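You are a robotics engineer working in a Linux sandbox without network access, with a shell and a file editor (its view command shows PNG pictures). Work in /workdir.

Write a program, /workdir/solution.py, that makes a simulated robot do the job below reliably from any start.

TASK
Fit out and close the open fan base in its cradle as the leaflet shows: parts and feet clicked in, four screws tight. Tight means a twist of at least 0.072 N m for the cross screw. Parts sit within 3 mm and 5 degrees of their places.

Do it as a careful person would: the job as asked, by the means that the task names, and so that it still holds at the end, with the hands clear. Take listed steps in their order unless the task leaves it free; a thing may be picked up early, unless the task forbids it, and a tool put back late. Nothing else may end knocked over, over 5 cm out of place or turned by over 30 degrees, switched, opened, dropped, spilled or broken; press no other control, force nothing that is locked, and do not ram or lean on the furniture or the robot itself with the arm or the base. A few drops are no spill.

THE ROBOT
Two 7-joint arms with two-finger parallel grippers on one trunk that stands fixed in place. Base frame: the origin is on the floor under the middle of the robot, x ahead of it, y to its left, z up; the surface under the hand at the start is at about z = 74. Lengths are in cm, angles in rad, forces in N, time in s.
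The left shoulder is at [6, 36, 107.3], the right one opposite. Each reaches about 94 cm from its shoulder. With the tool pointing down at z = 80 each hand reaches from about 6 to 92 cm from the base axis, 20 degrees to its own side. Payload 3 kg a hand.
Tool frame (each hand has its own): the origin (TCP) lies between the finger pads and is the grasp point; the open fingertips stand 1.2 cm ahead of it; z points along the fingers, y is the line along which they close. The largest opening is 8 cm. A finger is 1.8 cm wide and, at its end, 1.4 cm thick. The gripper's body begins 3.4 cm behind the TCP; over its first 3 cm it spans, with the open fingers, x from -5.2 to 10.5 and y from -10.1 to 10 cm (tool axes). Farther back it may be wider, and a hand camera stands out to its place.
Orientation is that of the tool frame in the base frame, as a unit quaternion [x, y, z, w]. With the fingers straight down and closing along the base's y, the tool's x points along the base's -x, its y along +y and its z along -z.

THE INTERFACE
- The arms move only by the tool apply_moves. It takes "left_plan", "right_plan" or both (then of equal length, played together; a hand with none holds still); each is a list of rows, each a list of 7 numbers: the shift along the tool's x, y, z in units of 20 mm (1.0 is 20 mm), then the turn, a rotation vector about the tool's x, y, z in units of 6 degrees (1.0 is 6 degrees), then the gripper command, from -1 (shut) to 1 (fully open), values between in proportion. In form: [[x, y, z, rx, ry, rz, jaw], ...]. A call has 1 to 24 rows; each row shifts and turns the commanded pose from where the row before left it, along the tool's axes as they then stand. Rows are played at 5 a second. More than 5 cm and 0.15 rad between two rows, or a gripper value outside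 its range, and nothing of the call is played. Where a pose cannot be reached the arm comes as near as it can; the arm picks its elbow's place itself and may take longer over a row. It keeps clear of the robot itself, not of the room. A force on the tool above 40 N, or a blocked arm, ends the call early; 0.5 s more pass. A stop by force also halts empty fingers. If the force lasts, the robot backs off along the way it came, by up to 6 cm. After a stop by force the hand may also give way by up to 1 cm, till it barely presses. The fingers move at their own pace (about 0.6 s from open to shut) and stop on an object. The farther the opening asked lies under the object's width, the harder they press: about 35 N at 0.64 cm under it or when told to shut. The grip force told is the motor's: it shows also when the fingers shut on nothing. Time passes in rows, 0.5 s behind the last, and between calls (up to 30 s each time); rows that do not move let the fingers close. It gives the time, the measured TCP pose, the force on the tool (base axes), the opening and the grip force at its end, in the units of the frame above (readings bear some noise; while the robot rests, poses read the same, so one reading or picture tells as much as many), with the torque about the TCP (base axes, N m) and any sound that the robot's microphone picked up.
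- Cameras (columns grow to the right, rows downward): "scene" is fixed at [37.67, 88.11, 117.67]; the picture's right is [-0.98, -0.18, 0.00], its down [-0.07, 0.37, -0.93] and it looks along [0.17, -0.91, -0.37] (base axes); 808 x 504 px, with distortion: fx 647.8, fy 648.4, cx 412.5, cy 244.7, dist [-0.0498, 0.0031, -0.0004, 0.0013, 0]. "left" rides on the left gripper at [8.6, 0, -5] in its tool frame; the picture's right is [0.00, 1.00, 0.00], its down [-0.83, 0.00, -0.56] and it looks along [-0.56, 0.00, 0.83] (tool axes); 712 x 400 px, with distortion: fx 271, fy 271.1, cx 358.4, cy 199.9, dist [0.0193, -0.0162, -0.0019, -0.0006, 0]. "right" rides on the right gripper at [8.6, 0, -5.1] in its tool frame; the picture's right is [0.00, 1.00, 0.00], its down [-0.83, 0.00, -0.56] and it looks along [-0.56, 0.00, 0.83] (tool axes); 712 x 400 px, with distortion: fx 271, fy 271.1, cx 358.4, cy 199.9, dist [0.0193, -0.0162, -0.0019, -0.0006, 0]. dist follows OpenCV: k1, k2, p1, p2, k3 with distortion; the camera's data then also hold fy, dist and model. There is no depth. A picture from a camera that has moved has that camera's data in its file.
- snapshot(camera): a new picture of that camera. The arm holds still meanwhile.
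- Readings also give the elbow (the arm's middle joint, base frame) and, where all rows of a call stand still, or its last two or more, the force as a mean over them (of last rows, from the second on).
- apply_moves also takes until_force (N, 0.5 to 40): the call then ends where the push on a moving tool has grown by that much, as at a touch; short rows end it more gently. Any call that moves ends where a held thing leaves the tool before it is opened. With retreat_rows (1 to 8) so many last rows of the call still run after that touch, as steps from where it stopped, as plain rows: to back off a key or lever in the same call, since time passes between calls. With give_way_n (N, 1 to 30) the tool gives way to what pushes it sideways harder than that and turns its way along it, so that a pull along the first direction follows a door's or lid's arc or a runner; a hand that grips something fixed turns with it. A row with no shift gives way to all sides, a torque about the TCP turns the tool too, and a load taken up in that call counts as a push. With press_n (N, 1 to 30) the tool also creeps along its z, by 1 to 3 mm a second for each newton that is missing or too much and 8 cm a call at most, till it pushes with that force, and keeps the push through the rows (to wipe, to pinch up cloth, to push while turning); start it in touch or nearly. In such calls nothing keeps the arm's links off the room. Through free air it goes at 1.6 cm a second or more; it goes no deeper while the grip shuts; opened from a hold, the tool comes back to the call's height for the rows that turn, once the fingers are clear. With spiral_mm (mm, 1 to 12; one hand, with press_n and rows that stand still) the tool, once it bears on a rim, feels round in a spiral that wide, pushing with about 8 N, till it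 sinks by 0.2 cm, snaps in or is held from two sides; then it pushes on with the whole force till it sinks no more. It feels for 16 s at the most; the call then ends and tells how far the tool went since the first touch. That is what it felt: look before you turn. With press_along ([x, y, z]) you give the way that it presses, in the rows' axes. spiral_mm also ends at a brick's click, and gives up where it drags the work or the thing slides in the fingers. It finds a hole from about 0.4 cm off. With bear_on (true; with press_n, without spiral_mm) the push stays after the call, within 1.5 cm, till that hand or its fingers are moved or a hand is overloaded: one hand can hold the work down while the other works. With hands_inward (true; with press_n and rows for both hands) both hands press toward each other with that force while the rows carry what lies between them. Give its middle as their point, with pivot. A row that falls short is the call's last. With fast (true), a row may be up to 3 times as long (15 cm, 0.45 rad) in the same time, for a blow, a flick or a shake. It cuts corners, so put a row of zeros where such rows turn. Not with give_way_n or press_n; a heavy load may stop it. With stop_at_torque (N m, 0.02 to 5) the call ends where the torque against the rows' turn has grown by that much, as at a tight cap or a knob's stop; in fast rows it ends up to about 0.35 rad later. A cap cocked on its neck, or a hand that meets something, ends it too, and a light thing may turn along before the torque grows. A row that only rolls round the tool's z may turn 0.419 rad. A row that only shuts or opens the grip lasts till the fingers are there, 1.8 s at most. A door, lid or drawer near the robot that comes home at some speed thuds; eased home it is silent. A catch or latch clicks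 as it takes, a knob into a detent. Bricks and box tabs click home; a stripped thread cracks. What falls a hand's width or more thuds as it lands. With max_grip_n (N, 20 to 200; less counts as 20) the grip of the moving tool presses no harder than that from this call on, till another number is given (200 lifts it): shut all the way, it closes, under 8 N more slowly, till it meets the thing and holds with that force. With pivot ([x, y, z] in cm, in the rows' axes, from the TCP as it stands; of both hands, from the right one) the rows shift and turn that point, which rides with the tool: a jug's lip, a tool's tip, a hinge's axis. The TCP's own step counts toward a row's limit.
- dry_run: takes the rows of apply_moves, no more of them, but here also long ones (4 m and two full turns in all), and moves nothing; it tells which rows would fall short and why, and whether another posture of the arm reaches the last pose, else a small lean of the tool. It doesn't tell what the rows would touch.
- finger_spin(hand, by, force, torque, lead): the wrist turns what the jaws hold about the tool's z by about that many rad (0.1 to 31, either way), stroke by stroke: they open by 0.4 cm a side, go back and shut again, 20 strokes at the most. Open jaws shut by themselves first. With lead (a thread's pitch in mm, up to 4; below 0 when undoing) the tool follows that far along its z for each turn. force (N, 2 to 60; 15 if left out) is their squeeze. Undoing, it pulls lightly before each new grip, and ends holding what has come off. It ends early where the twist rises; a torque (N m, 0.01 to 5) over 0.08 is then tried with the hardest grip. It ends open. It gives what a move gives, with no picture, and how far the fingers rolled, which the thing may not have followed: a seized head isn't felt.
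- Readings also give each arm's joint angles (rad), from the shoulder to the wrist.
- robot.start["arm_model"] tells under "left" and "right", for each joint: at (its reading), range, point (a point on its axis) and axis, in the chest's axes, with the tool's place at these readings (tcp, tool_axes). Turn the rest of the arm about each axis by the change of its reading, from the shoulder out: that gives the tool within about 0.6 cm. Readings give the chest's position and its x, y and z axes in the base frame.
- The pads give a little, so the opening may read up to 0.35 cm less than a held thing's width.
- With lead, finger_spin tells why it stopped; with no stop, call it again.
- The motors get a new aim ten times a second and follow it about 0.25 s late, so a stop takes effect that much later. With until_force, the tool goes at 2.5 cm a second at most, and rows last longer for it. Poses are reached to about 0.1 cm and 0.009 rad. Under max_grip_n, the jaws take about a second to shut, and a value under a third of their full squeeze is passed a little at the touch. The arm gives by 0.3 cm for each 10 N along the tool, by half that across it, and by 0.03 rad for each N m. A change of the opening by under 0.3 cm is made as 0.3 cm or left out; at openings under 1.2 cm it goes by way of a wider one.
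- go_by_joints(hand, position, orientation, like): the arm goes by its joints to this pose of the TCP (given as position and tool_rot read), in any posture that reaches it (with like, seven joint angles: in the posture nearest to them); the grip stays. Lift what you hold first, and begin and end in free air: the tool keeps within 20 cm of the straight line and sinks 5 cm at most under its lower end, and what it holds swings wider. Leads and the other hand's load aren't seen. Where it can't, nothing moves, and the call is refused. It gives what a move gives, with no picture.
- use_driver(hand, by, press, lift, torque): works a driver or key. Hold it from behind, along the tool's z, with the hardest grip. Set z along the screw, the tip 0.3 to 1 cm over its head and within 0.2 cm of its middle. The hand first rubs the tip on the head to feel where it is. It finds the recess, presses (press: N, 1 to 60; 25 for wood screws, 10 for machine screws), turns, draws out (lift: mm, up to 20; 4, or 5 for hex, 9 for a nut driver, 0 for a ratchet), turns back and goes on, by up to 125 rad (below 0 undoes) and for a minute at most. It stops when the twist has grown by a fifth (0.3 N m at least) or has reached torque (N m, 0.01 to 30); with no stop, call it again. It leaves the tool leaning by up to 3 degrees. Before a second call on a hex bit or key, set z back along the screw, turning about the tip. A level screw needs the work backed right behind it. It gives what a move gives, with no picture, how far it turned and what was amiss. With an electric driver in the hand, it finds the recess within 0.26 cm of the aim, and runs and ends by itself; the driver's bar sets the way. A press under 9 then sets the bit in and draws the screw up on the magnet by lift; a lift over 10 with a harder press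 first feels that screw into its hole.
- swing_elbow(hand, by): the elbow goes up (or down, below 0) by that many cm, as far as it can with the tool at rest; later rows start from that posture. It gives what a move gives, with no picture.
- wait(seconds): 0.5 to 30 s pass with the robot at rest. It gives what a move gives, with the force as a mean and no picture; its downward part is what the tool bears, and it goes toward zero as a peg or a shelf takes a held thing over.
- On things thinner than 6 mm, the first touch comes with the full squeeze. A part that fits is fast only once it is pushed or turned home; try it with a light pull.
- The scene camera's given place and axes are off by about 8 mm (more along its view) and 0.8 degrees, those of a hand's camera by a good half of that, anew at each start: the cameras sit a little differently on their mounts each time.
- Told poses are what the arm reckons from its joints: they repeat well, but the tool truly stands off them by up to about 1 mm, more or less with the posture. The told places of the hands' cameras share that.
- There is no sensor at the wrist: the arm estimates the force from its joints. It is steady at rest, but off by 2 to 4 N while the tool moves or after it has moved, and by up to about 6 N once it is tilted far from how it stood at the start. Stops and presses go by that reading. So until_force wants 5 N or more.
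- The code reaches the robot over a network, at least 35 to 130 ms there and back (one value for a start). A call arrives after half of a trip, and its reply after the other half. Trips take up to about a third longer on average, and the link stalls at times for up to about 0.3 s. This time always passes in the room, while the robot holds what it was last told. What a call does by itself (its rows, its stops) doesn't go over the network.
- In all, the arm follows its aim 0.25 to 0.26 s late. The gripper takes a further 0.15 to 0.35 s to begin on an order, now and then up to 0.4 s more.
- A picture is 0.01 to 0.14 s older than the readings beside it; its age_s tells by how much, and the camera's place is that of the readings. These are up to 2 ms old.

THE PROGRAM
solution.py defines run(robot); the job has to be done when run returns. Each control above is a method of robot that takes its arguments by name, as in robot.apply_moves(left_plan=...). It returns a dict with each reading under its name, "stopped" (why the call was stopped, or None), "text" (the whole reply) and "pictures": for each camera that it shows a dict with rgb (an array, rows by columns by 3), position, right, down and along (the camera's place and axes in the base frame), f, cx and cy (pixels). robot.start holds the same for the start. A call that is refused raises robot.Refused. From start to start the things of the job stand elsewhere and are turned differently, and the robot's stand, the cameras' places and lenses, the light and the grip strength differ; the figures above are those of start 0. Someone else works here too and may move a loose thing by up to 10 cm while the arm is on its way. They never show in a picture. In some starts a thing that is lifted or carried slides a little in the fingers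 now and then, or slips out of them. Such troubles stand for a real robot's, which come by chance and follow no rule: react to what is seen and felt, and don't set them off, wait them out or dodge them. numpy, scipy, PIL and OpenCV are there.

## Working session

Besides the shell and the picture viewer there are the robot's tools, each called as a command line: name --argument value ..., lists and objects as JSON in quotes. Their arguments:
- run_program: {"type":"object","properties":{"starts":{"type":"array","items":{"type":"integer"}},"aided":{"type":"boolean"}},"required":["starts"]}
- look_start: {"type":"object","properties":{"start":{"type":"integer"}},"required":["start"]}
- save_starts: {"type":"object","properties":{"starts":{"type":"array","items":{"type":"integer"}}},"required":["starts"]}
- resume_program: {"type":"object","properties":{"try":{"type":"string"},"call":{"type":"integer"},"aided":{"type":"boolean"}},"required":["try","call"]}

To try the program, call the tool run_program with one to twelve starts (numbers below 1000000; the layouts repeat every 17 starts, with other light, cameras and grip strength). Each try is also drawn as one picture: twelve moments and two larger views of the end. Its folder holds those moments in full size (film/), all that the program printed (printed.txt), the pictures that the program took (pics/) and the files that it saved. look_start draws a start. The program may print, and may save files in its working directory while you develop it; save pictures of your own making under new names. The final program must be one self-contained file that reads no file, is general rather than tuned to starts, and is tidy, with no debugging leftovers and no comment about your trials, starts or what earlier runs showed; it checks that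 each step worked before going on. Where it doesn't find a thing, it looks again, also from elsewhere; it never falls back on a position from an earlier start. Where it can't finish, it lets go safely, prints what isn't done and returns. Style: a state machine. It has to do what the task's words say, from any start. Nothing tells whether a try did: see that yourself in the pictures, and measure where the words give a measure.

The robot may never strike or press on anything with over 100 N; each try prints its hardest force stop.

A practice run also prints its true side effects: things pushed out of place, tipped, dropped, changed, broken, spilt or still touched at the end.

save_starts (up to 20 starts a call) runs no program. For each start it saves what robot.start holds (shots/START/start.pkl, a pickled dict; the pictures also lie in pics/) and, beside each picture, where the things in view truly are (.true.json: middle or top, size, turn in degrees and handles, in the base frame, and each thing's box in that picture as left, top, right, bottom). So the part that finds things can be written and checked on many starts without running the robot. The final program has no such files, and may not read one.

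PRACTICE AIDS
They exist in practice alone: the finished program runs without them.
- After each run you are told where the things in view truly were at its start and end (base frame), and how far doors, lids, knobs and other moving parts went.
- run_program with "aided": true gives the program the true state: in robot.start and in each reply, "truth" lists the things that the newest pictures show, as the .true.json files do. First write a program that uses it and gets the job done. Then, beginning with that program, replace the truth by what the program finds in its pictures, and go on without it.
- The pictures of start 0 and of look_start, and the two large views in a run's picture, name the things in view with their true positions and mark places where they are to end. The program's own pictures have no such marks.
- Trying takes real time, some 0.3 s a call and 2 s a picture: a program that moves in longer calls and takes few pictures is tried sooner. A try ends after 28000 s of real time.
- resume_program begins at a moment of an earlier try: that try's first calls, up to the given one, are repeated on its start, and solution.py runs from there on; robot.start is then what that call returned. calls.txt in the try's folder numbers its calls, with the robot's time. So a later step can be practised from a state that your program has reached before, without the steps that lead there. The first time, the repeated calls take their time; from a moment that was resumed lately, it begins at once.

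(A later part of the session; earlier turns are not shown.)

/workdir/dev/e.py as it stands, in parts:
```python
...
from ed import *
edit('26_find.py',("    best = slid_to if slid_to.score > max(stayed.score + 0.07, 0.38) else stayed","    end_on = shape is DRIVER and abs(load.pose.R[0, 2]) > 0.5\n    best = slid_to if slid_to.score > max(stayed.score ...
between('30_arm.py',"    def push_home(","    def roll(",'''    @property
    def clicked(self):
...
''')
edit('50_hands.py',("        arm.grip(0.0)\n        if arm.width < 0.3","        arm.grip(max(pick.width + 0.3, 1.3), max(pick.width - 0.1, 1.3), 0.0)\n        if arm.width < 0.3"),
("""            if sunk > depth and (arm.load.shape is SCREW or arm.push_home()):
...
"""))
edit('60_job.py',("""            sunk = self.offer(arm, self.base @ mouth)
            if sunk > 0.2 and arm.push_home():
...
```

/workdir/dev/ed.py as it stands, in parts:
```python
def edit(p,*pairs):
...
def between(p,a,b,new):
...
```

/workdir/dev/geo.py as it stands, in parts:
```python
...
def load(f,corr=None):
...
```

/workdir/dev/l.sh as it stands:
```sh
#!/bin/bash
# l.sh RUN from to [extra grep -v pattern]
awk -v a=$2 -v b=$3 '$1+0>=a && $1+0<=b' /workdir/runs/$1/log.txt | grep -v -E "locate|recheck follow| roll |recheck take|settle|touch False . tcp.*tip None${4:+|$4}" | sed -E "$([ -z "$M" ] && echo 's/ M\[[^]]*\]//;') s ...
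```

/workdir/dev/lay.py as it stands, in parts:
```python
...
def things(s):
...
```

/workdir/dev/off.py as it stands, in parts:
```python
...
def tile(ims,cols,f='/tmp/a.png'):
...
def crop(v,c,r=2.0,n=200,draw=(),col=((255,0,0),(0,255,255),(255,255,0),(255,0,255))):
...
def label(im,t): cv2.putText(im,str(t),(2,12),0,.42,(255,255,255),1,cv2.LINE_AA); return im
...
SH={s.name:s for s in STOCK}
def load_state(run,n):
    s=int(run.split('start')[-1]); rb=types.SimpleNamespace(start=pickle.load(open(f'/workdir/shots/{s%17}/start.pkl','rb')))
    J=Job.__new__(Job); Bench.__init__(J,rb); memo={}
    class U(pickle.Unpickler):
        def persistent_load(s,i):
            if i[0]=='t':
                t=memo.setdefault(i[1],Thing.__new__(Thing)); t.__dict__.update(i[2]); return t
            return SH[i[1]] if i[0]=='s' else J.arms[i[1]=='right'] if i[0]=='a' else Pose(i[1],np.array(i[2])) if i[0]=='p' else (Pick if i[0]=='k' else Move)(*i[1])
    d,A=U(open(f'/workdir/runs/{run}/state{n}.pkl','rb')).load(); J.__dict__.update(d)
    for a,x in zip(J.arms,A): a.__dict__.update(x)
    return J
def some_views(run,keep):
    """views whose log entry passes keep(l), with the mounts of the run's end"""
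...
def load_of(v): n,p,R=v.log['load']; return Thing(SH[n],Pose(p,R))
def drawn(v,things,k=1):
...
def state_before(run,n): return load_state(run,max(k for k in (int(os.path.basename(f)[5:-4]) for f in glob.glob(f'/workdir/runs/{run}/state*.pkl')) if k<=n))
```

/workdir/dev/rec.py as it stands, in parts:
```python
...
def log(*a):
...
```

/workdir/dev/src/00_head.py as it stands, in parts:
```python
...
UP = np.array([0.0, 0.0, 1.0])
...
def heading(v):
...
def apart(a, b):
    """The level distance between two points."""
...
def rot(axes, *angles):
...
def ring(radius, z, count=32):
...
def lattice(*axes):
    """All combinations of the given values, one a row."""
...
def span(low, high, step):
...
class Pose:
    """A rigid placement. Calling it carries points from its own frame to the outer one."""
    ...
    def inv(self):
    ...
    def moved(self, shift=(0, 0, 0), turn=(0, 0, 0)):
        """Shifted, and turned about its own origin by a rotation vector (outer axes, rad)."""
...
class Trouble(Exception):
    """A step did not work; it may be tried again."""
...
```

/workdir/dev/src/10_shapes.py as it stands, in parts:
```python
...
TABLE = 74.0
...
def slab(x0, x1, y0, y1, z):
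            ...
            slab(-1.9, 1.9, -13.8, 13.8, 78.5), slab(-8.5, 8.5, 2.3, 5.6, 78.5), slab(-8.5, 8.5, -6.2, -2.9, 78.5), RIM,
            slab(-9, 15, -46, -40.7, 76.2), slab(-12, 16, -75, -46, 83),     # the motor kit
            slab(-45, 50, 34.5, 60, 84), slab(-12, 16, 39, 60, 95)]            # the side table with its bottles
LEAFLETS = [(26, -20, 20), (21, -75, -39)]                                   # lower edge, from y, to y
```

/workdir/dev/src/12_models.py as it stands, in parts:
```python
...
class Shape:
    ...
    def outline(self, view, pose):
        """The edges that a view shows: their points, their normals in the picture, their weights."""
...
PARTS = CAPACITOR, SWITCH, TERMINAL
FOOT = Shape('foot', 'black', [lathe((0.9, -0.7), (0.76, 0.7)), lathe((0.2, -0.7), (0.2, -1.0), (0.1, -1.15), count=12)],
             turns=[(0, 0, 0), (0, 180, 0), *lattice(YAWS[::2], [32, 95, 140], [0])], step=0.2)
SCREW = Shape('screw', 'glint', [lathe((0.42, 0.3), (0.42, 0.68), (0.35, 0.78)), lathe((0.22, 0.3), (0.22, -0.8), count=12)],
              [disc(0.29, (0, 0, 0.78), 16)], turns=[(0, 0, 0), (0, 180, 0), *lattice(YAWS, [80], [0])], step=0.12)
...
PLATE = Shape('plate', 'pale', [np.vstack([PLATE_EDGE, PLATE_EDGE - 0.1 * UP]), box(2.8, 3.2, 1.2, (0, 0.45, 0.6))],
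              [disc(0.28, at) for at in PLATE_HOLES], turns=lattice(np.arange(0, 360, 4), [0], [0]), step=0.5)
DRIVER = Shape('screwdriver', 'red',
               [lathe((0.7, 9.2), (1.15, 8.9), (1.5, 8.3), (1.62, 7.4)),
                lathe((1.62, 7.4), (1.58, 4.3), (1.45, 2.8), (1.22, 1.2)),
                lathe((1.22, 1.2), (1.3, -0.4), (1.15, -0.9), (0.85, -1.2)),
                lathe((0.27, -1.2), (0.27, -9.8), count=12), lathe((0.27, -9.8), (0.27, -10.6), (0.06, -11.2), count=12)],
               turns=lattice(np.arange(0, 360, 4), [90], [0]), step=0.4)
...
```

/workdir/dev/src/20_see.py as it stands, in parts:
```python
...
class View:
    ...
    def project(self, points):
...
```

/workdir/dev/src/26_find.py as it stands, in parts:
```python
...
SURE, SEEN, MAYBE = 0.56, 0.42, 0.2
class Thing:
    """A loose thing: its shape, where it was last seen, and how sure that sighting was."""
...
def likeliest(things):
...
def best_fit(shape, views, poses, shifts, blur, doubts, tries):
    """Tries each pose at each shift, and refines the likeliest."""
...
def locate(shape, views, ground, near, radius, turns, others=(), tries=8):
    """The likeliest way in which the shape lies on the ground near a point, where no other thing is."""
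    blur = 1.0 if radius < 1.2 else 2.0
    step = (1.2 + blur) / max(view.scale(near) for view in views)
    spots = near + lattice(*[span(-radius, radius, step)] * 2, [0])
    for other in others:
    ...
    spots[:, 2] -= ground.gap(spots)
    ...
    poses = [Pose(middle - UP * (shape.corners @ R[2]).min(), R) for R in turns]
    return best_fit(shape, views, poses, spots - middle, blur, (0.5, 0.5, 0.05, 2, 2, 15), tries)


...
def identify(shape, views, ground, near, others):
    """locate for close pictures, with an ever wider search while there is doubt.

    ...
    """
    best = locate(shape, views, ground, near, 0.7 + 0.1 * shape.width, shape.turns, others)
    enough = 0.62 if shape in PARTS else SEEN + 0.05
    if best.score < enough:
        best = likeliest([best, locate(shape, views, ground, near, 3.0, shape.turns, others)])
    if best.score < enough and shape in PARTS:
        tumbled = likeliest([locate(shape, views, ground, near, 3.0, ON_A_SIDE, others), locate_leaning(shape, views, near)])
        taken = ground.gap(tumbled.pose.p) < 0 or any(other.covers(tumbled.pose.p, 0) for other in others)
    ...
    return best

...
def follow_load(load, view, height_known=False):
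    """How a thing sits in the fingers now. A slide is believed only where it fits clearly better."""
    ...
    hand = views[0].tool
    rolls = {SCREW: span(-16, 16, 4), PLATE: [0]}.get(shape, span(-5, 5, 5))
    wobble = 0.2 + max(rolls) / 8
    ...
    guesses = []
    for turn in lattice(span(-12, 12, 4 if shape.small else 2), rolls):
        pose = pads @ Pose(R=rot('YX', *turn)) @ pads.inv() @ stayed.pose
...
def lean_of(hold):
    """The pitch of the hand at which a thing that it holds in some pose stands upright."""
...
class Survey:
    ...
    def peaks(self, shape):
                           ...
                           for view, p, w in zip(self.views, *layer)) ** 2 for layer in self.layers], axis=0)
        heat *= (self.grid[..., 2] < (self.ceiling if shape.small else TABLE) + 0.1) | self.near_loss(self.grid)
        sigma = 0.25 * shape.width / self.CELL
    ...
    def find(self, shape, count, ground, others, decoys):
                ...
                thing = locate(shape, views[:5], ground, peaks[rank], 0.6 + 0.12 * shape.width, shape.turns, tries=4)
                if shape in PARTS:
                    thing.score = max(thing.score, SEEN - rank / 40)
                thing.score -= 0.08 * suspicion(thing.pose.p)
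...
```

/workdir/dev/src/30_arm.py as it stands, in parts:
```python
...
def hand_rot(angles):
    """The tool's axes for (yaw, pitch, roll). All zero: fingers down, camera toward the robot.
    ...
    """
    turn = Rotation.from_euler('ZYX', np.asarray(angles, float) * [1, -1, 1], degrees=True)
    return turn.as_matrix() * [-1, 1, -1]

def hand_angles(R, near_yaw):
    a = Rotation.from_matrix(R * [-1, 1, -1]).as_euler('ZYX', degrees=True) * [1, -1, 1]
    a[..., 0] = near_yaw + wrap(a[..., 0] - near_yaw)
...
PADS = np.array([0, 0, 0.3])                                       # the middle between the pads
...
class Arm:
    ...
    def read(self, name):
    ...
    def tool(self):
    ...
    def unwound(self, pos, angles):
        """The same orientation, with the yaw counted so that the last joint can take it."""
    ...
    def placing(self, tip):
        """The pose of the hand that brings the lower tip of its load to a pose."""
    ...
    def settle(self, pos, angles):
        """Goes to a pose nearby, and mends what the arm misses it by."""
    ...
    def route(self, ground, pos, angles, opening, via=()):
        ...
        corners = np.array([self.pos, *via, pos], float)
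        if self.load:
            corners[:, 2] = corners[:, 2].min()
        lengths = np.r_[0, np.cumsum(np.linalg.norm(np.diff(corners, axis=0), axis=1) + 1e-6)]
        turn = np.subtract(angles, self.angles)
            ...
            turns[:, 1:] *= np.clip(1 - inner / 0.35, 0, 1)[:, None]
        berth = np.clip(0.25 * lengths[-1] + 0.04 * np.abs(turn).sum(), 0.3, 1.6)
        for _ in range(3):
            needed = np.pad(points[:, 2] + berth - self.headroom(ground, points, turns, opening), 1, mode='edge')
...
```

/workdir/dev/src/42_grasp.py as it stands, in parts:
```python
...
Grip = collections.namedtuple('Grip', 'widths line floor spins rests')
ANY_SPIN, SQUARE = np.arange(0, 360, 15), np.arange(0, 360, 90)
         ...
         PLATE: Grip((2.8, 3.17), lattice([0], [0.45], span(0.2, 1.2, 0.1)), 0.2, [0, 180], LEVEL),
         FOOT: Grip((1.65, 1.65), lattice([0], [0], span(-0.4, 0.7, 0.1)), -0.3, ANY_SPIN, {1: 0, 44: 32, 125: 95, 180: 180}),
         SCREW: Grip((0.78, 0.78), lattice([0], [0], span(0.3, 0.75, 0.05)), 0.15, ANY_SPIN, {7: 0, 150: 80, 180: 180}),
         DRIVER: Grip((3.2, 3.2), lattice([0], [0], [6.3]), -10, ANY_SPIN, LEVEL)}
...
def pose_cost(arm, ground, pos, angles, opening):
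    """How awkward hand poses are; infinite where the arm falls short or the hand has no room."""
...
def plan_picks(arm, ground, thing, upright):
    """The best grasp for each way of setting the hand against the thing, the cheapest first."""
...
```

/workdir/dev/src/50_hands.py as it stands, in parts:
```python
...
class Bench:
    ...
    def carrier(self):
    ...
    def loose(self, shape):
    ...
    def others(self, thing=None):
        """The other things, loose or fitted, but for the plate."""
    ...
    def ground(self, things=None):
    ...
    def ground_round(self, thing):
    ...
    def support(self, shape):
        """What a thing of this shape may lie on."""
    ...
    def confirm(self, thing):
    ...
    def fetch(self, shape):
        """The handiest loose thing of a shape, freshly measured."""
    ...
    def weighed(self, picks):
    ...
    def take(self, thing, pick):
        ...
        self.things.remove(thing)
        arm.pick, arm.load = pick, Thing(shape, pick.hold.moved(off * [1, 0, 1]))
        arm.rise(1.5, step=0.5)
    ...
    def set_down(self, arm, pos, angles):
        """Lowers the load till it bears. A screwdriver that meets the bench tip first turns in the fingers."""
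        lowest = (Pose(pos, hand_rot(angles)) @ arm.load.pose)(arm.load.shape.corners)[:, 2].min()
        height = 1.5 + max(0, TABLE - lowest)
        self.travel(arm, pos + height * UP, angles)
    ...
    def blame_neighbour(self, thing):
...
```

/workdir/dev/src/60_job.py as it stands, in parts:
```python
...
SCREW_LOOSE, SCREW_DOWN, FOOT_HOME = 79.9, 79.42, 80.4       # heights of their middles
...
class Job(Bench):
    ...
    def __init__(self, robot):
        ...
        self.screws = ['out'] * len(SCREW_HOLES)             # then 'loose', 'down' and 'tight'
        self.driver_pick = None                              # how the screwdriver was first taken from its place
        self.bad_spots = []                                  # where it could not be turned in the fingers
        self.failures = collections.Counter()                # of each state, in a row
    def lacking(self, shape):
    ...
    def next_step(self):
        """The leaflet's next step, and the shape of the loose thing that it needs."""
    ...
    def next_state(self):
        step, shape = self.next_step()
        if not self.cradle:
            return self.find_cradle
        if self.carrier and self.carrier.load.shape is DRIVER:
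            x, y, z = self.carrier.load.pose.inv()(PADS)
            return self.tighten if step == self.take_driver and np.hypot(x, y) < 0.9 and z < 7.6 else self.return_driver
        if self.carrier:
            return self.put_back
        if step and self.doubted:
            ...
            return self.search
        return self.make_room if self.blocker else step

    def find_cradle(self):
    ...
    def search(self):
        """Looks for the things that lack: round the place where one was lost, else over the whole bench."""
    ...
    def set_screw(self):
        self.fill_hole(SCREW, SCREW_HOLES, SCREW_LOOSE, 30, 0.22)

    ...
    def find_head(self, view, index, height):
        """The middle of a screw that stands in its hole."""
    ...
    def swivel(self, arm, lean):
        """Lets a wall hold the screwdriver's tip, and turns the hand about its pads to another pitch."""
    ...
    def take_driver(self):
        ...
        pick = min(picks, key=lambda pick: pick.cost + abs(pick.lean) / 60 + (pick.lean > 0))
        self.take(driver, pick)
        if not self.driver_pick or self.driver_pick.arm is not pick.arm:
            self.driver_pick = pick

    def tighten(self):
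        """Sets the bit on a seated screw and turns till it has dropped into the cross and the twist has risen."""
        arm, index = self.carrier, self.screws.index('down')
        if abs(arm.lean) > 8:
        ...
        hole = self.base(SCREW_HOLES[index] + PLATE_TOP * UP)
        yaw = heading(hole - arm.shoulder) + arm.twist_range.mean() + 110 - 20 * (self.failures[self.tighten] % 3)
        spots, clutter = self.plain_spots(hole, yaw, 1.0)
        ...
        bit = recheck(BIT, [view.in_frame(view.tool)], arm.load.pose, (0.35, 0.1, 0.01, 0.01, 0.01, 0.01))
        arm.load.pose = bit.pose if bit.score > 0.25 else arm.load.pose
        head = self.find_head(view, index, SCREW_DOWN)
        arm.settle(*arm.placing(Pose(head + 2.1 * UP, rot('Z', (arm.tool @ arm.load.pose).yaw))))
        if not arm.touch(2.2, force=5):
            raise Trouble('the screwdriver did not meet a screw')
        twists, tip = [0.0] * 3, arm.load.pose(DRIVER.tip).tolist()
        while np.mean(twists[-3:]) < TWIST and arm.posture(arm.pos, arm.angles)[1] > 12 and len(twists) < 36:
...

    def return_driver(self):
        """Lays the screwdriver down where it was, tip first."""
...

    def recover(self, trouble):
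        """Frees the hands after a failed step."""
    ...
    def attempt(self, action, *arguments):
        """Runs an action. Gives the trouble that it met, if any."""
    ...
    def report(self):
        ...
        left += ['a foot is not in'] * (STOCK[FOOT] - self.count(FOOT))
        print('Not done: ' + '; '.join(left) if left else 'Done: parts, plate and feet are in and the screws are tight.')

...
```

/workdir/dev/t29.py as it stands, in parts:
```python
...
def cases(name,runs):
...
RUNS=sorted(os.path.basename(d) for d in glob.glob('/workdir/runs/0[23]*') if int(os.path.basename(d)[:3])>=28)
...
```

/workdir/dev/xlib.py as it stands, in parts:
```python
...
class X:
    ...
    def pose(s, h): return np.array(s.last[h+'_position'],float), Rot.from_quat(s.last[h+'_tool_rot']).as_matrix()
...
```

```bash
cd /workdir; dev/l.sh 032_start54 460 620 "settle\|elbow\|recheck\|touch\|roll" | cut -c1-175 | head -34; python dev/p.py 032_start52 6 1.0 874:256,0,456,200 888:c 890:c 897:c 899:c 990:c;  cp /tmp/a.png /tmp/b.png; python dev/p.py 032_start54 6 1.0 344:c 346:c 356:c 358:c 420:c 455:c; python -c "
import cv2,numpy as np
cv2.imwrite('/tmp/a.png',np.vstack([cv2.imread('/tmp/b.png'),cv2.imread('/tmp/a.png')]))"
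```

```text
460 TROUBLE the screw did not go into its hole ['l tcp [56.54 11.01 83.47] tip [56.7 10.96 81.28] F[0.7 0.4 1.2] w0.75']
461 STATE put_back cpu 47
461 plan plan_racking l cost 2.0 lean 0 spin 30 pick [53.57 -18.38 77.4] [29. -0. 0.] open 2.0 hold [0. 0. 1.38] -> [53.5 -18.4 75.7] [30. 0. 0.] tilt 0
462 ! [] stopped in row 10 (left hand): the held thing left the tool; the commanded pose is now the measured one
462 TROUBLE the screw slipped from the fingers ['l tcp [46.07 2.08 79.06] tip [46.24 2.05 76.87] F[0.5 0.8 1.6] w0.00']
464 STATE search cpu 47
476 found screw 1 [(0.44, [43.4, 3.6, 74.4]), (0.24, [61.9, -16.0, 74.4]), (0.22, [70.0, -8.0, 74.4]), (0.22, [67.3, -11.5, 75.6])]
482 inspect screw True [43.36 3.61 74.34] r[124.6 0. 79.] tilt 79
482 STATE set_screw cpu 52
488 inspect screw True [58.21 -18.43 76.72] r[4.3 0. 0.] tilt 0
488 plan fill_hole l cost 2.7 lean 0 spin 135 pick [58.21 -18.43 78.05] [-221. -0. 0.] open 2.0 hold [0. 0. 1.33] -> [56.9 11.1 79.1] [-210. 0. 0.] tilt 0
497 took screw 0.78 [0.02 0. 1.32] z[0. 0.]
499 touch True l tcp [56.89 8.61 81.93] tip [56.91 8.6 79.81] F[0.9 1.4 3.1] w0.78
501 load 0.66 [0.02 0. 1.38] z[0. 0.] -> [-0.09 0. 1.38] z[-0. -0.5] 
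503 base [503] 3 [59.01 0.91] -1.3
503 spot 503 eye [-0.02 0.03 0.]
508 touch True l tcp [56.76 11.12 81.72] tip [56.69 11.18 79.54] F[0.6 2.1 1.7] w0.78
508 offer [56.73 11.12 79.75] sunk 0.21
511 touch True l tcp [56.88 8.49 81.94] tip [56.8 8.54 79.76] F[0.3 0.6 2.2] w0.78
513 load 0.66 [-0.09 0. 1.39] z[-0. -0.5] -> [-0.12 -0. 1.39] z[-0.1 -0.7] 
515 base [515] 3 [59. 0.92] -1.4
515 spot 515 eye [-0.01 0.02 0.]
520 touch True l tcp [56.87 11.02 81.81] tip [56.77 11.1 79.62] F[0. 1.4 1.6] w0.78
520 offer [56.75 11.12 79.75] sunk 0.13
523 touch True l tcp [56.83 8.51 81.95] tip [56.72 8.58 79.76] F[0.4 1.2 1.3] w0.78
525 load 0.65 [-0.12 -0. 1.4] z[-0.1 -0.7] -> [-0.14 0. 1.4] z[-0.1 -0.8] 
527 base [527] 3 [59.04 0.94] -1.3
527 spot 527 eye [0. 0.02 0.]
532 touch True l tcp [56.78 11.14 81.2] tip [56.66 11.23 79.] F[0.3 1.7 1.7] w0.78
532 offer [56.77 11.13 79.75] sunk 0.75
534 STATE run_down cpu 56
537 base [537] 2 [59.08 0.86] -1.6
537 recheck find_head [537] screw head 0.55 d [-0.09 0.08 -0.] [56.79 11.13 79.9] r[-1.6 -0. -0.]
542 touch True l tcp [56.81 11.13 81.14] tip None F[3. 2. 2.1] w1.77
```

View /tmp/a.png

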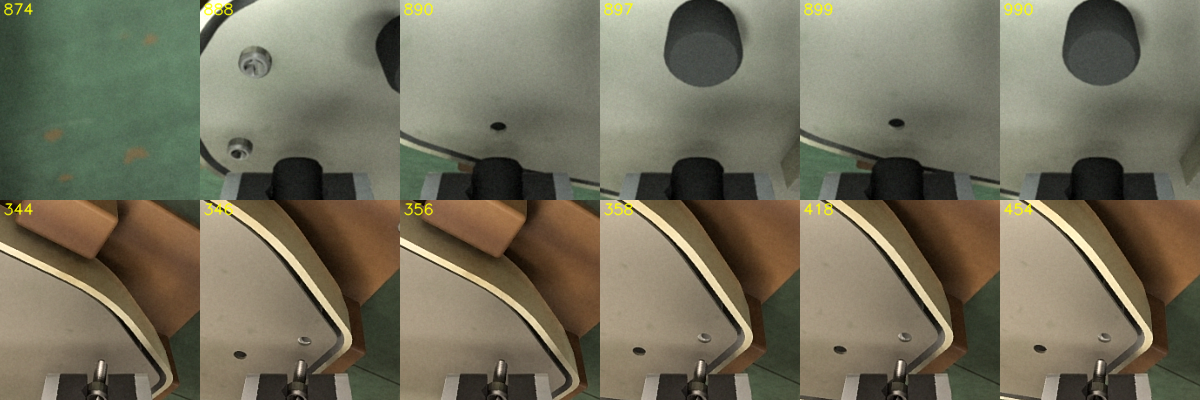

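```bash
cd /workdir/dev; cat > ins2.py <<'EOF'
import sys,re,glob
for f in sorted(sum((glob.glob(f'/workdir/runs/{r}*/log.txt') for r in sys.argv[1:]),[])):
    out=[]; name=None; sc=''
    for l in open(f):
        m=re.search(r'took (\w+)',l)
        if m: name=m[1]; out.append('|'+name[:2])
        m=re.search(r'load (\S+)',l)
        if m: sc=m[1][2:]
        if 'eye None' in l: sc+='?'
        m=re.search(r'offer \[(.*)\] sunk (\S+)',l)
        if m: out.append(('r' if float(m[1].split()[2])<76 else '')+'%d(%s)'%(round(100*float(m[2])),sc))
    print(f.split('/')[-2][9:],' '.join(out))
EOF
python ins2.py 031 032; grep -h "recheck fit_plate" -B4 ../runs/032_start54/log.txt | cut -c1-200;  grep " base " ../runs/032_start54/log.txt | sed -n 4,5p
```

```text
34 |ca 72(85) |sw 71(64) |te 65(72) |fo |sc r71(53) |pl 24(81) |sc 2(46?) 1(48?) 75(57) |sc 74(75) |sc 73(48?) |sc 69(68) |sc |fo 40(63) |fo 40(64) |fo 37(69)
38 |ca 69(84) |sw 68(67) |te 64(70) |sc r2(53) r71(50) |pl 24(84) |sc 70(34) |sc 0(40?) 23(53?) |sc 17(65) 4(63) 75(66) |sc r4(50) r-3(62) r-3(62) r3(59) r-2(61) r31(62) |sc 16(39) 65(44) |sc |fo 38(72) |fo |fo |fo 2(64) 4(65) 17(65) |fo |fo |fo 8(67) 1(68) 38(67)
39 |ca 68(70) |sw |sw 67(62) |te 10(74) 55(75) |fo |sc r71(69) |pl 16(85) 26(85) |sc 74(70) |sc 69(75) |sc 14(73) 72(78) |sc 67(69) |sc |fo 35(68) |fo 33(68) |fo 35(77)
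43 |ca 65(67) |sw 65(66) |te |te 62(75) |fo |sc r73(70) |sc r70(73) |pl 20(85) |sc 75(71) |sc -1(74) -2(73) 73(73) |sc 72(67)
45 |ca |ca 70(64) |sw |sw 73(69) 72(66) 71(67) |te 67(67) 64(66) 64(66) |fo |sc r62(53) |sc |pl 29(83) |sc 70(46?) |sc -2(70) 59(74) |sc 71(55) |sc |sc 15(69?) 59(69?) |sc
50 |ca 66(76) |sw 69(71) |te 67(67) |fo |sc r65(59) |pl 24(83) |sc 4(45) -11(44) -14(41) -14(43) -14(42) -12(38) -14(48) -13(41) -13(48) -10(44) r71(63) |sc 72(56) |sc 72(75) |sc 72(71) |sc 0(64) 71(62) |sc
52 |ca 69(85) |sw 66(61) |te 59(62) |fo |sc r69(51) |sc r77(52) |pl 24(85) |sc 62(70) |sc 69(74) |sc 73(74) |sc 73(78) |sc |fo 34(72) |fo |fo 18(68) |fo 0(39) -2(41) -3(43) -1(39) -1(39) 2(41) 1(42) 1(41) 1(44) -1(37) |fo |fo |fo 34(67)
54 |ca 66(73) |sw 65(68) |te 64(51) |sc r9(67) r69(69) |sc r46(60) |pl 23(86) |sc 73(54?) |sc 16(44?) 16(55?) 14(56?) 2(58?) 17(60?) 2(58?) 4(59?) 0(57?) 3(58?) -2(60?) |sc 21(66) 13(66) 75(65) |sc 66(75) |sc |sc |sc |sc r1(55) r37(60) |sc 13(71) 73(73) |sc
60 |ca 73(72) |sw 69(71) |te |te 60(59) |fo |sc r71(65) |sc r69(70) |sc r72(56) |pl 23(89) |sc 72(74) |sc 72(42?) |sc 71(66?) |sc 73(73) |sc |fo 34(60) |fo 39(71) |fo |fo 12(61) 37(65)
62 |ca |ca 69(76) |sw |sw 65(68) |te 65(71) |fo |sc r69(79) |sc r68(48) |pl 20(85) |sc 72(57) |sc 72(73) |sc 69(61?) |sc 69(50) |sc |fo 38(72) |fo 1(72) 38(63) |fo |fo |fo |fo 7(70) 35(71)
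66 |ca 72(73) |sw 68(69) |te 64(73) |sc r70(61) |sc r2(69) r72(67) |sc r70(54) |pl 6(85) 22(85) |sc 70(58?) |sc 0(55?) 75(53?) |sc 12(70) 12(67) 19(66?) 74(66) |sc 71(74) |sc |sc |fo 35(65) |fo 37(72) |fo 7(73) 35(72)
67 |ca 70(69) |sw 67(71) |te 64(63) |fo |sc r68(67) |pl 25(85) |sc 72(61) |sc 72(69) |sc 74(70) |sc 77(76) |sc |fo 35(74) |fo 37(65) |fo 36(76)
235 t376   load 0.86 [-0.5   0.45  1.4 ] z[ 9. -0.] -> [-0.53  0.53  1.36] z[ 9.5 -0.1] 
237 t378   settle [59.39  1.37 81.76] err [ 0.03 -0.03 -0.02] [-180.5   -9.5   -0.1]
238 t380   touch True l tcp [59.43  1.41 81.2 ] tip [59.13  0.88 79.67] F[ 0.9  0.7 -0.3] M[0.14 0.04 0.01] w3.16
238 t380  offer [59.06  0.87 79.9 ] sunk 0.23
244 t388   recheck fit_plate [242, 244] plate 0.90 d [-0.01 -0.02 -0.01] [59.12  0.87 79.76] r[-0.5  0.1 -0.2]
224 t359  base [222, 224] 4 [59.06  0.87] -0.6
265 t422  base [265] 2 [59.14  0.84] -0.4
```

```bash
cd /workdir/dev; cat > /tmp/e6.py <<'EOF'
import sys; sys.path.insert(0,'/workdir/dev'); from ed import *
edit('26_find.py',("""    for turn in lattice(span(-12, 12, 4 if shape.small else 2), rolls):""","""    most = 12 if stayed.score > 0.5 else 32
    for turn in lattice(span(-most, most, 4 if shape.small else 2), rolls):"""))
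EOF
python /tmp/e6.py; cat > t39.py <<'EOF'
import sys,re; sys.path.insert(0,'/workdir/dev')
from off import *
ims=[]
for d in sorted(glob.glob('/workdir/runs/03[12]*')):
    run=os.path.basename(d); T=open(d+'/log.txt').read()
    C=[(int(n),float(s),o) for n,s,o in re.findall(r'(\d+) t\d+ +load (\S+).*?sunk (\S+)',T,re.S) if float(s)<.5]
    C=[c for i,c in enumerate(C) if i<2 or c[0]-C[i-2][0]>40]
    V=some_views(run,lambda l:l['n'] in [c[0] for c in C])
    for n,s,o in C:
        if n not in V: continue
        v=V[n]; L=load_of(v); r=follow_load(L,v,True); P=v.tool@r.pose
        ims+=[label(crop(v,P.p,1.6,150),'%s:%d %s'%(run[9:],n,o)),label(crop(v,P.p,1.6,150,[v.project(L.shape.outline(v,P)[0])]),'%.2f>%.2f %.0f>%.0f'%(s,r.score,lean_of(L.pose),lean_of(r.pose)))]
tile(ims,8)
EOF
ulimit -v 3000000; timeout 400 python t39.py
```

```text
(no output)
```

View /tmp/a.png

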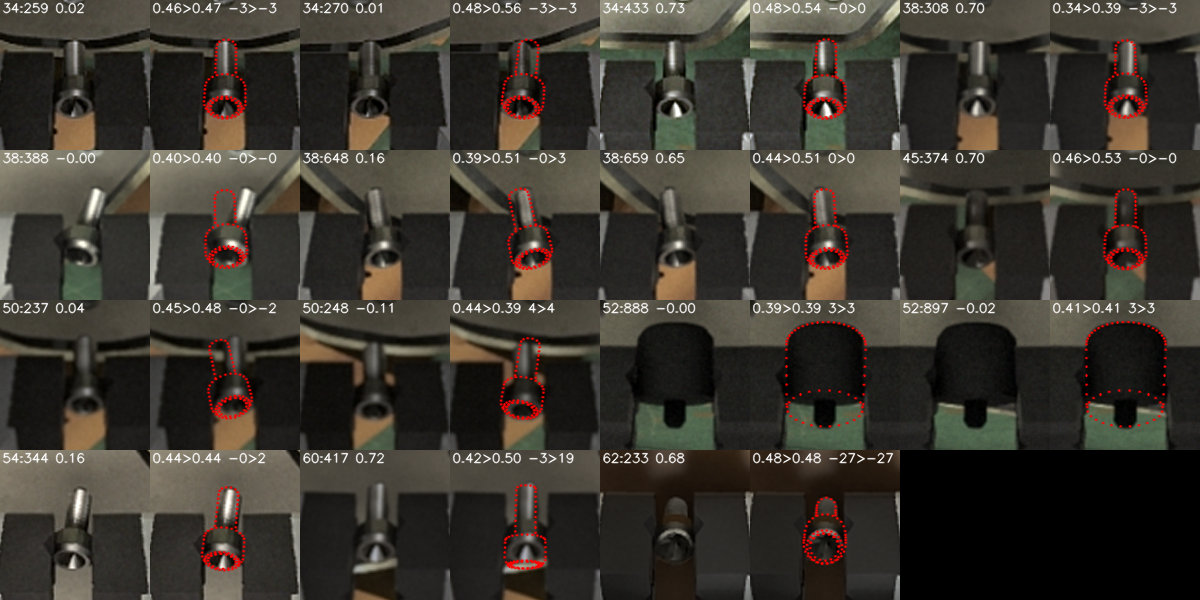

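```bash
cd /workdir/dev; cat > /tmp/e7.py <<'EOF'
import sys; sys.path.insert(0,'/workdir/dev'); from ed import *
edit('26_find.py',("""    most = 12 if stayed.score > 0.5 else 32
    for turn in lattice(span(-most, most, 4 if shape.small else 2), rolls):""","""    for turn in lattice(span(-12, 12, 4 if shape.small else 2), rolls):"""),("SCREW: span(-16, 16, 4)","SCREW: span(-20, 20, 4)"))
EOF
python /tmp/e7.py; cat > t40.py <<'EOF'
from t29 import *
ims=[]
for run,C in cases('foot',[r for r in RUNS if r>'031']):
    C=[c for c in C if c[2] and (20<c[3].tilt<60 or c[3].tilt>120 or c[1]<.55)]
    if not C: continue
    V=some_views(run,lambda l:any(l['n'] in c[0] for c in C))
    for ns,s,ok,P in C:
        for n in ns[:2]: ims.append(label(crop(V[n],P.p,1.8,120,[V[n].project(FOOT.outline(V[n],P)[0])[::2]]),'%s:%d %.2f %d'%(run[9:],n,s,P.tilt)))
tile(ims,10)
EOF
ulimit -v 3000000; timeout 400 python t40.py
```

```text
(no output)
```

View /tmp/a.png

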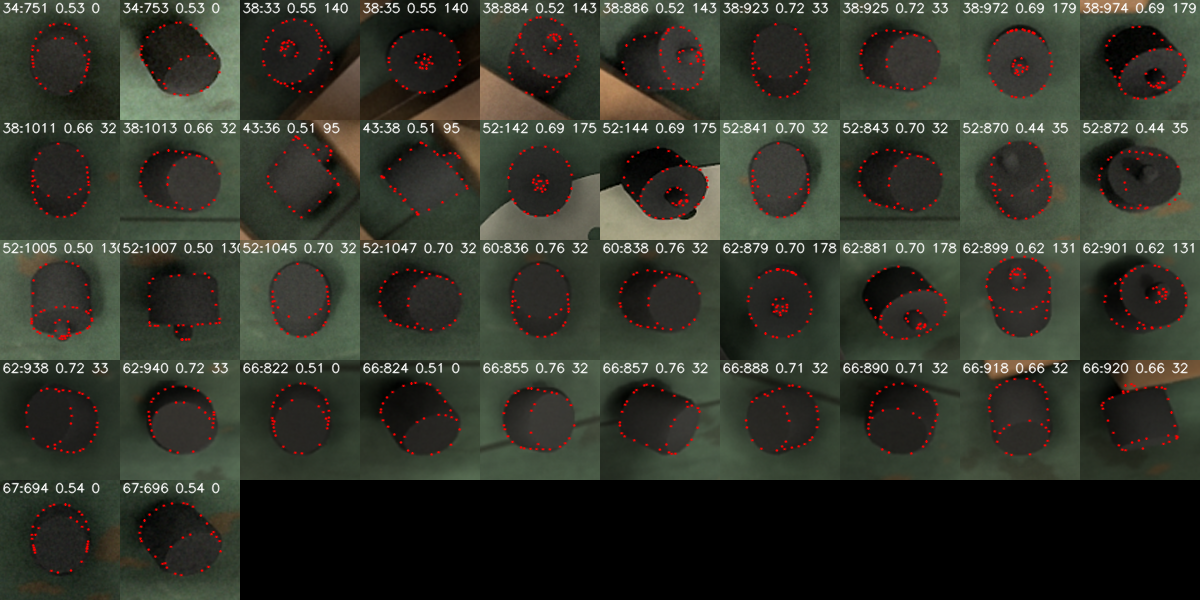

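```bash
cd /workdir/dev; cat > /tmp/e8.py <<'EOF'
import sys; sys.path.insert(0,'/workdir/dev'); from ed import *
edit('12_models.py',("[32, 95, 140]","[32, 95, 128, 143]"))
edit('42_grasp.py',("""         FOOT: Grip((1.65, 1.65), lattice([0], [0], span(-0.4, 0.7, 0.1)), -0.3, ANY_SPIN, {1: 0, 44: 32, 125: 95, 180: 180}),""",
"""         FOOT: Grip((1.65, 1.65), lattice([0], [0], span(-0.4, 0.7, 0.1)), -0.3, ANY_SPIN,
                    {1: 0, 44: 32, 114: 95, 150: 130, 180: 180}),"""))
edit('26_find.py',("(0.5, 0.5, 0.05, 2, 2, 15)","(0.5, 0.5, 0.08, 2, 2, 15)"))
edit('30_arm.py',("""    turn = Rotation.from_euler('ZYX', np.asarray(angles, float) * [1, -1, 1], degrees=True)
""","""    turn = Rotation.from_euler('ZXY', np.asarray(angles, float)[..., [0, 2, 1]] * [1, 1, -1], degrees=True)
"""),("as_euler('ZYX', degrees=True) * [1, -1, 1]","as_euler('ZXY', degrees=True)[..., [0, 2, 1]] * [1, -1, 1]"))
edit('60_job.py',("SCREW_LOOSE, 30, 0.22)","SCREW_LOOSE, 30, 0.33)"))
EOF
python /tmp/e8.py; cat > t41.py <<'EOF'
# re-identify recorded close looks: python t41.py k name
from t29 import *
name=sys.argv[2]; sh=SH[name]; out=[]
for run,C in list(cases(name,[r for r in RUNS if r>'029']))[int(sys.argv[1])::2]:
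    if not C: continue
    V=some_views(run,lambda l:any(l['n'] in c[0] for c in C))
    for ns,s,ok,P in C:
        vs=[V[n] for n in ns]; J=state_before(run,ns[0]); J.things=[t for t in J.things if not(t.shape is sh and apart(t.pose.p,P.p)<3)]
        for v in vs: v.ground=J.ground()
        a=identify(sh,vs,J.support(sh),P.p,J.others())
        if abs(a.score-s)>.07 or (ok and abs(a.pose.tilt-P.tilt)>8) or (not ok and a.score>.33): print(run[1:3]+run[9:],ns[0],ok,'%.2f>%.2f tilt %d>%d'%(s,a.score,P.tilt,a.pose.tilt),a.pose.p.round(1),flush=True)
EOF
ulimit -v 3000000; timeout 280 ./two.sh t41.py foot; echo; timeout 280 ./two.sh t41.py screw
```

```text
3252 870 True 0.44>0.53 tilt 35>125 [36.9 -0.6 74.9]
2926 282 False 0.26>0.16 tilt 0>96 [ 57.1 -22.4  76.7]

3017 61 True 0.50>0.29 tilt 0>80 [77.7 12.9 74.4]
3029 535 True 0.46>0.54 tilt 78>78 [ 49.7 -13.1  74.3]
3029 555 True 0.41>0.56 tilt 80>79 [ 49.7 -13.1  74.4]
3134 57 True 0.66>0.25 tilt 0>179 [77.5 11.8 74.7]
3134 493 True 0.63>0.70 tilt 0>1 [ 45.9 -16.2  74.8]
3139 510 True 0.58>0.66 tilt 0>0 [ 70.4 -24.   74.8]
3145 521 True 0.58>0.66 tilt 0>0 [58.7 -8.2 76. ]
3266 45 True 0.71>0.61 tilt 0>1 [74.9  4.2 74.8]
2932 51 True 0.65>0.58 tilt 0>0 [74.8  4.2 74.8]
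3022 39 True 0.64>0.72 tilt 0>1 [ 48.3 -14.6  74.8]
3022 45 True 0.61>0.68 tilt 0>1 [79.7 -8.4 74.8]
3033 33 True 0.68>0.75 tilt 0>0 [ 53.1 -13.4  74.8]
3138 73 False 0.28>0.33 tilt 80>81 [65.9 13.  75.4]
3143 55 False 0.29>0.35 tilt 80>81 [70.9  8.1 75.5]
3143 85 True 0.33>0.22 tilt 80>80 [ 91.3 -22.3  77. ]
3143 579 False 0.34>0.27 tilt 0>80 [90.3 13.8 74.9]
3143 595 False 0.30>0.22 tilt 80>80 [ 89.9 -26.4  74.4]
3143 654 False 0.29>0.15 tilt 80>79 [65.7  8.6 78.9]
3143 675 False 0.26>0.18 tilt 80>79 [71.2 -5.  75.6]
3150 488 True 0.54>0.62 tilt 0>0 [ 61.5 -18.2  76. ]
```

```bash
cd /workdir/dev; cat > /tmp/e9.py <<'EOF'
import sys; sys.path.insert(0,'/workdir/dev'); from ed import *
edit('26_find.py',("""    enough = 0.62 if shape in PARTS else SEEN + 0.05
""","""    enough = SEEN + 0.05 if shape in (SCREW, FOOT) else 0.62
"""),("""    if best.score < enough and shape in PARTS:
""","""    if best.score < enough and not shape.small:
        poses = [best.pose.moved(turn=np.radians(turn)) for turn in lattice(*[span(-24, 24, 6)] * 2, [-6, 0, 6])]
        shifts = lattice(*[span(-2, 2, 0.4)] * 2, span(-2.4, 2.4, 0.6))
        best = likeliest([best, best_fit(shape, views, poses, shifts, 3.0, (0.5, 0.5, 0.5, 8, 8, 8), 12)])
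    if best.score < enough and shape in PARTS:
"""),("(self.ceiling if shape.small else TABLE)","(TABLE if shape is PLATE else self.ceiling)"),
("""                if shape in PARTS:
                    thing.score = max(thing.score, SEEN - rank / 40)""","""                if shape not in (SCREW, FOOT):
                    thing.score = max(thing.score, 0.3 + thing.score / 3 - rank / 40)"""))
edit('10_shapes.py',("""            slab(-9, 15, -46, -40.7, 76.2), slab(-12, 16, -75, -46, 83),     # the motor kit
            slab(-45, 50, 34.5, 60, 84), slab(-12, 16, 39, 60, 95)]            # the side table with its bottles""",
"""            *(at + ring(1.5, 0) for at in lattice([-6.5, -0.5, 5.5, 11.5], [-42.5], [76.2])),
            slab(-12, 16, -75, -46, 83),                                     # the motor kit
            slab(-45, 50, 34.5, 60, 84), slab(-12, 16, 39, 60, 95)]          # the side table with its bottles"""))
edit('30_arm.py',("""stays within reach. A load is kept low.\"\"\"""","""stays within reach.

        A load is kept low, but for the screwdriver, which may droop and catch.
        \"\"\""""),
("""        if self.load:
            corners[:, 2] = corners[:, 2].min()
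""","""        droops = self.load and self.load.shape is DRIVER
        if self.load:
            corners[:, 2] = self.pos[2] if droops else corners[:, 2].min()
"""),("0.3, 1.6)\n        for _ in range(3):","0.3, 4 if droops else 1.6)\n        for _ in range(3):"))
edit('50_hands.py',("arm.pick, arm.load = pick, Thing","arm.pick, arm.load = pick._replace(width=arm.width), Thing"),
("height = 1.5 + max(0, TABLE - lowest)","height = (1.5 if arm.load.shape.small else 2.5) + max(0, TABLE - lowest)"))
edit('60_job.py',("""        self.driver_pick = None                              # how the screwdriver was first taken from its place
""","""        self.driver_home = None                              # where the screwdriver was first taken from
"""),
("""        step, shape = self.next_step()
        if not self.cradle:""","""        (step, shape), arm = self.next_step(), self.carrier
        if not self.cradle:"""),
("""        if self.carrier and self.carrier.load.shape is DRIVER:
            x, y, z = self.carrier.load.pose.inv()(PADS)
            return self.tighten if step == self.take_driver and np.hypot(x, y) < 0.9 and z < 7.6 else self.return_driver
        if self.carrier:
""","""        if arm and arm.load.shape is DRIVER:
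            x, y, z = arm.load.pose.inv()(PADS)
            firm = np.hypot(x, y) < 0.9 and 5 < z < 7.6 and arm.width > arm.pick.width - 0.2
            return self.tighten if step == self.take_driver and firm else self.return_driver
        if arm:
"""),
("""        return self.make_room if self.blocker else step
""","""        if self.blocker:
            return self.make_room
        return self.restore_driver if self.driver_astray() and self.failures[self.restore_driver] < 4 else step
"""),
("""        self.take(driver, pick)
        if not self.driver_pick or self.driver_pick.arm is not pick.arm:
            self.driver_pick = pick
""","""        self.take(driver, pick)
        self.driver_home = self.driver_home or driver.pose
"""),
("""        arm.load.pose = bit.pose if bit.score > 0.25 else arm.load.pose
        head = self.find_head(view, index, SCREW_DOWN)
        arm.settle(*arm.placing(Pose(head + 2.1 * UP, rot('Z', (arm.tool @ arm.load.pose).yaw))))
""","""        off = (bit.pose.p - arm.load.pose.p) * [(0.6, 0.2, 1.0)[retry], 1, 0] * (bit.score > 0.25)
        aim = self.find_head(view, index, SCREW_DOWN) + 2.1 * UP - arm.tool.R @ off
        arm.settle(*arm.placing(Pose(aim, rot('Z', (arm.tool @ arm.load.pose).yaw))))
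"""),("[0.0] * 3, arm.load.pose(DRIVER.tip).tolist()","[0.0] * 3, (arm.load.pose(DRIVER.tip) + off).tolist()"),
("20 * (self.failures[self.tighten] % 3)","20 * retry"),("arm, index = self.carrier, self.screws.index('down')","arm, index, retry = self.carrier, self.screws.index('down'), self.failures[self.tighten] % 3"))
between('60_job.py','    def return_driver(','    def recover(','''    def driver_astray(self):
        ends = [DRIVER.tip, -DRIVER.tip]
        return self.driver_home and any(apart(d.pose(ends), self.driver_home(ends)).max() > 3.2 for d in self.loose(DRIVER))

    def way_home(self, pick, ground):
        """The cost and the hand's pose for laying the screwdriver in its place as some grasp holds it."""
        shifts = lattice([0], span(-1.5, 1.5, 0.5), [0])
        side = np.sign(pick.lean)
        angles = [heading(side * self.driver_home.R[:, 2]), pick.lean - side * self.driver_home.tilt, 0]
        pos = self.driver_home.p + shifts - hand_rot(angles) @ pick.hold.p
        angles = pick.arm.unwound(pos, np.tile(angles, (len(pos), 1)))
        cost = np.minimum(pose_cost(pick.arm, ground, pos, angles, pick.opening), 99) + apart(shifts, 0) / 4
        return cost.min(), pos[cost.argmin()], angles[cost.argmin()]

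    def return_driver(self):
        """Lays the screwdriver down where it was, tip first."""
        arm = self.carrier
        side = np.sign(arm.pick.lean)
        if not -5 < side * (arm.pick.lean - arm.lean) < 18:
            return self.swivel(arm, arm.pick.lean - 10 * side)
        self.set_down(arm, *self.way_home(arm.pick, self.ground())[1:])
        self.confirm(self.things[-1])

    def restore_driver(self):
        """Takes a screwdriver that has fallen or rolled back to its place, by any part of its handle."""
        driver = self.fetch(DRIVER)
        ground = self.ground_round(driver)
        picks = self.weighed([pick._replace(cost=pick.cost + down / 2, hold=pick.hold @ Pose(down * UP))
                              for arm in self.arms for down in (0, 1.5, 3)
                              for pick in plan_picks(arm, ground, Thing(DRIVER, driver.pose @ Pose(-down * UP)), False)])
        if not picks:
            self.blame_neighbour(driver)
        self.take(driver, min(picks, key=lambda pick: pick.cost + self.way_home(pick, ground)[0]))
        self.return_driver()
        if self.driver_astray():
            raise Trouble('the screwdriver is not back in its place')

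''')
edit('60_job.py',("""        print('Not done""","""        left += ['the screwdriver is not back in its place'] * bool(self.driver_astray() or self.lacking(DRIVER))
        print('Not done"""))
EOF
python /tmp/e9.py; cat > t42.py <<'EOF'
from t29 import *
ims=[]
for run,name,ns,p in [('032_start52','screwdriver',range(684,690),(57.8,-34.4,75.7)),('032_start54','screwdriver',range(905,911),(60.2,-34.9,75.6)),('030_start22','plate',None,(64,-8.7,80.5))]:
    sh=SH[name]
    if ns is None:
        n=int(re.findall(r'(\d+) t\d+ TROUBLE dropped plate',open(f'/workdir/runs/{run}/log.txt').read())[-1]); ns=range(n,n+9)
    vs=list(some_views(run,lambda l:l['n'] in ns).values()); J=state_before(run,ns[-1])
    for v in vs: v.ground=J.ground()
    t=time.time(); a=identify(sh,vs,J.support(sh),np.array(p),J.others()); print(run,[v.n for v in vs],'%.2f'%a.score,a.pose.p,a.pose.tilt,'%.0fs'%(time.time()-t),flush=True)
    ims+=[cv2.resize(drawn(vs[1],[a]),None,fx=.55,fy=.55,interpolation=cv2.INTER_AREA)]
    if sh is DRIVER:
        k=J.driver_pick; J.driver_home=Pose(k.pos,hand_rot(k.angles))@k.hold; J.things.append(a); print(J.driver_astray(),k.pos,k.angles,J.way_home(k,J.ground_round(a)))
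        J.fetch=lambda s:a; J.return_driver=lambda:None
        J.take=lambda d,k:print('take',k.arm.side,k.cost,k.pos,k.angles,k.lean,k.hold.inv()(PADS),J.way_home(k,J.ground_round(a)))
        J.attempt(J.restore_driver)
tile(ims,3)
EOF
ulimit -v 3000000; timeout 400 python t42.py
```

```text
032_start52 [685, 687, 689] 0.75 [ 57.53 -34.37  76.93] 101.69311165537341 12s
True [ 54.74 -41.06  76.  ] [13.04 -6.52  0.02] (np.float64(0.2609638734347999), array([ 54.74, -41.06,  76.  ]), array([13.04, -6.52,  0.  ]))
take right 1.249912298566035 [ 56.12 -40.42  75.95] [77.23  8.7   1.95] -93 [-0.  -0.   6.3] (np.float64(0.2609638734347999), array([ 54.74, -41.06,  76.  ]), array([13.04, -6.52,  0.  ]))Traceback (most recent call last):
  File "/workdir/dev/src/60_job.py", line 361, in attempt
    action(*arguments)
    ~~~~~~^^^^^^^^^^^^
  File "/workdir/dev/src/60_job.py", line 345, in restore_driver
    raise Trouble('the screwdriver is not back in its place')
off.Trouble: the screwdriver is not back in its place

During handling of the above exception, another exception occurred:

Traceback (most recent call last):
  File "/workdir/dev/t42.py", line 15, in <module>
    J.attempt(J.restore_driver)
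    ~~~~~~~~~^^^^^^^^^^^^^^^^^^
  File "/workdir/dev/src/60_job.py", line 362, in attempt
    except (Trouble, self.robot.Refused) as trouble:
                     ^^^^^^^^^^^^^^^^^^
AttributeError: 'types.SimpleNamespace' object has no attribute 'Refused'
```

View /tmp/a.png

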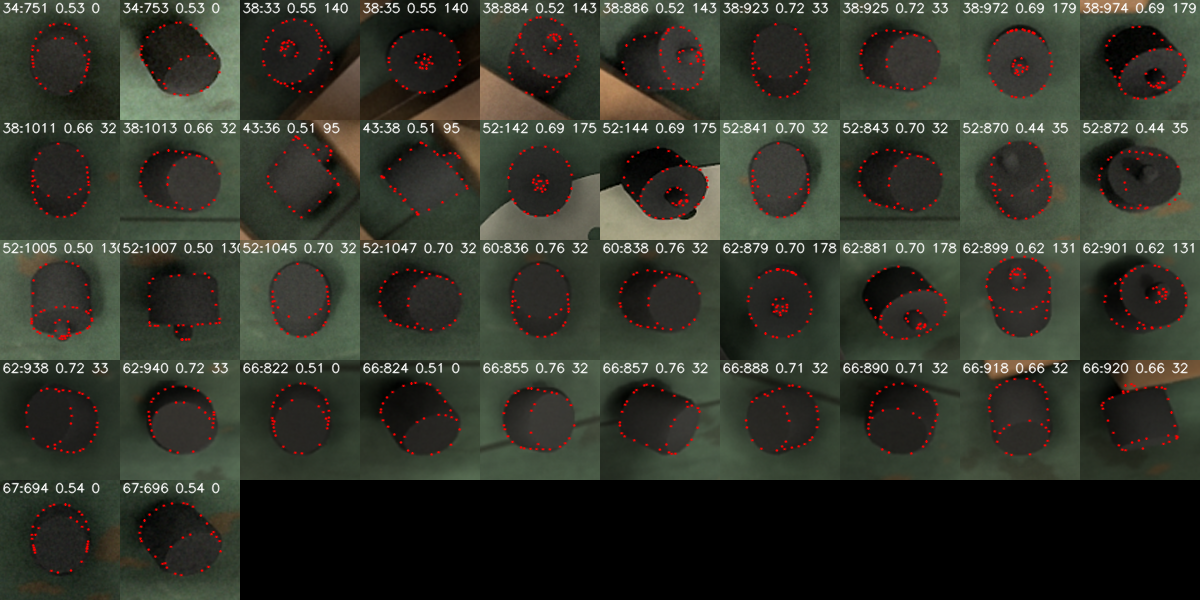

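```bash
cd /workdir/dev; sed -i "s/'rb')))\n    J=Job/X/; s/    J=Job.__new__(Job); Bench.__init__(J,rb); memo={}/    rb.Refused=KeyError; J=Job(rb); memo={}/" off.py; ulimit -v 3000000; timeout 400 python t42.py 2>&1 | tail -7 | cut -c1-250
```

```text
take right 1.249912298566035 [ 56.12 -40.42  75.95] [77.23  8.7   1.95] -93 [-0.  -0.   6.3] (np.float64(0.2609638734347999), array([ 54.74, -41.06,  76.  ]), array([13.04, -6.52,  0.  ]))
restore_driver: the screwdriver is not back in its place
032_start54 [906, 908, 910] 0.66 [ 60.23 -34.74  75.48] 90.17057779692031 1s
True [ 60.13 -32.71  76.02] [30.38 -3.45 -0.45] (np.float64(99.0), array([ 60.13, -32.71,  76.02]), array([30.35, -3.45,  0.  ]))
take right 4.357846536120377 [ 61.4  -37.6   75.76] [-67.75   2.83  -0.41] 93 [-0.   -0.01  3.1 ] (np.float64(1.35033286987137), array([ 62.9 , -30.59,  75.81]), array([210.35,   6.45,   0.  ]))
restore_driver: the screwdriver is not back in its place
030_start22 [460, 462, 464] 0.85 [64.06 -8.71 79.97] 0.2012100979330831 19s
```

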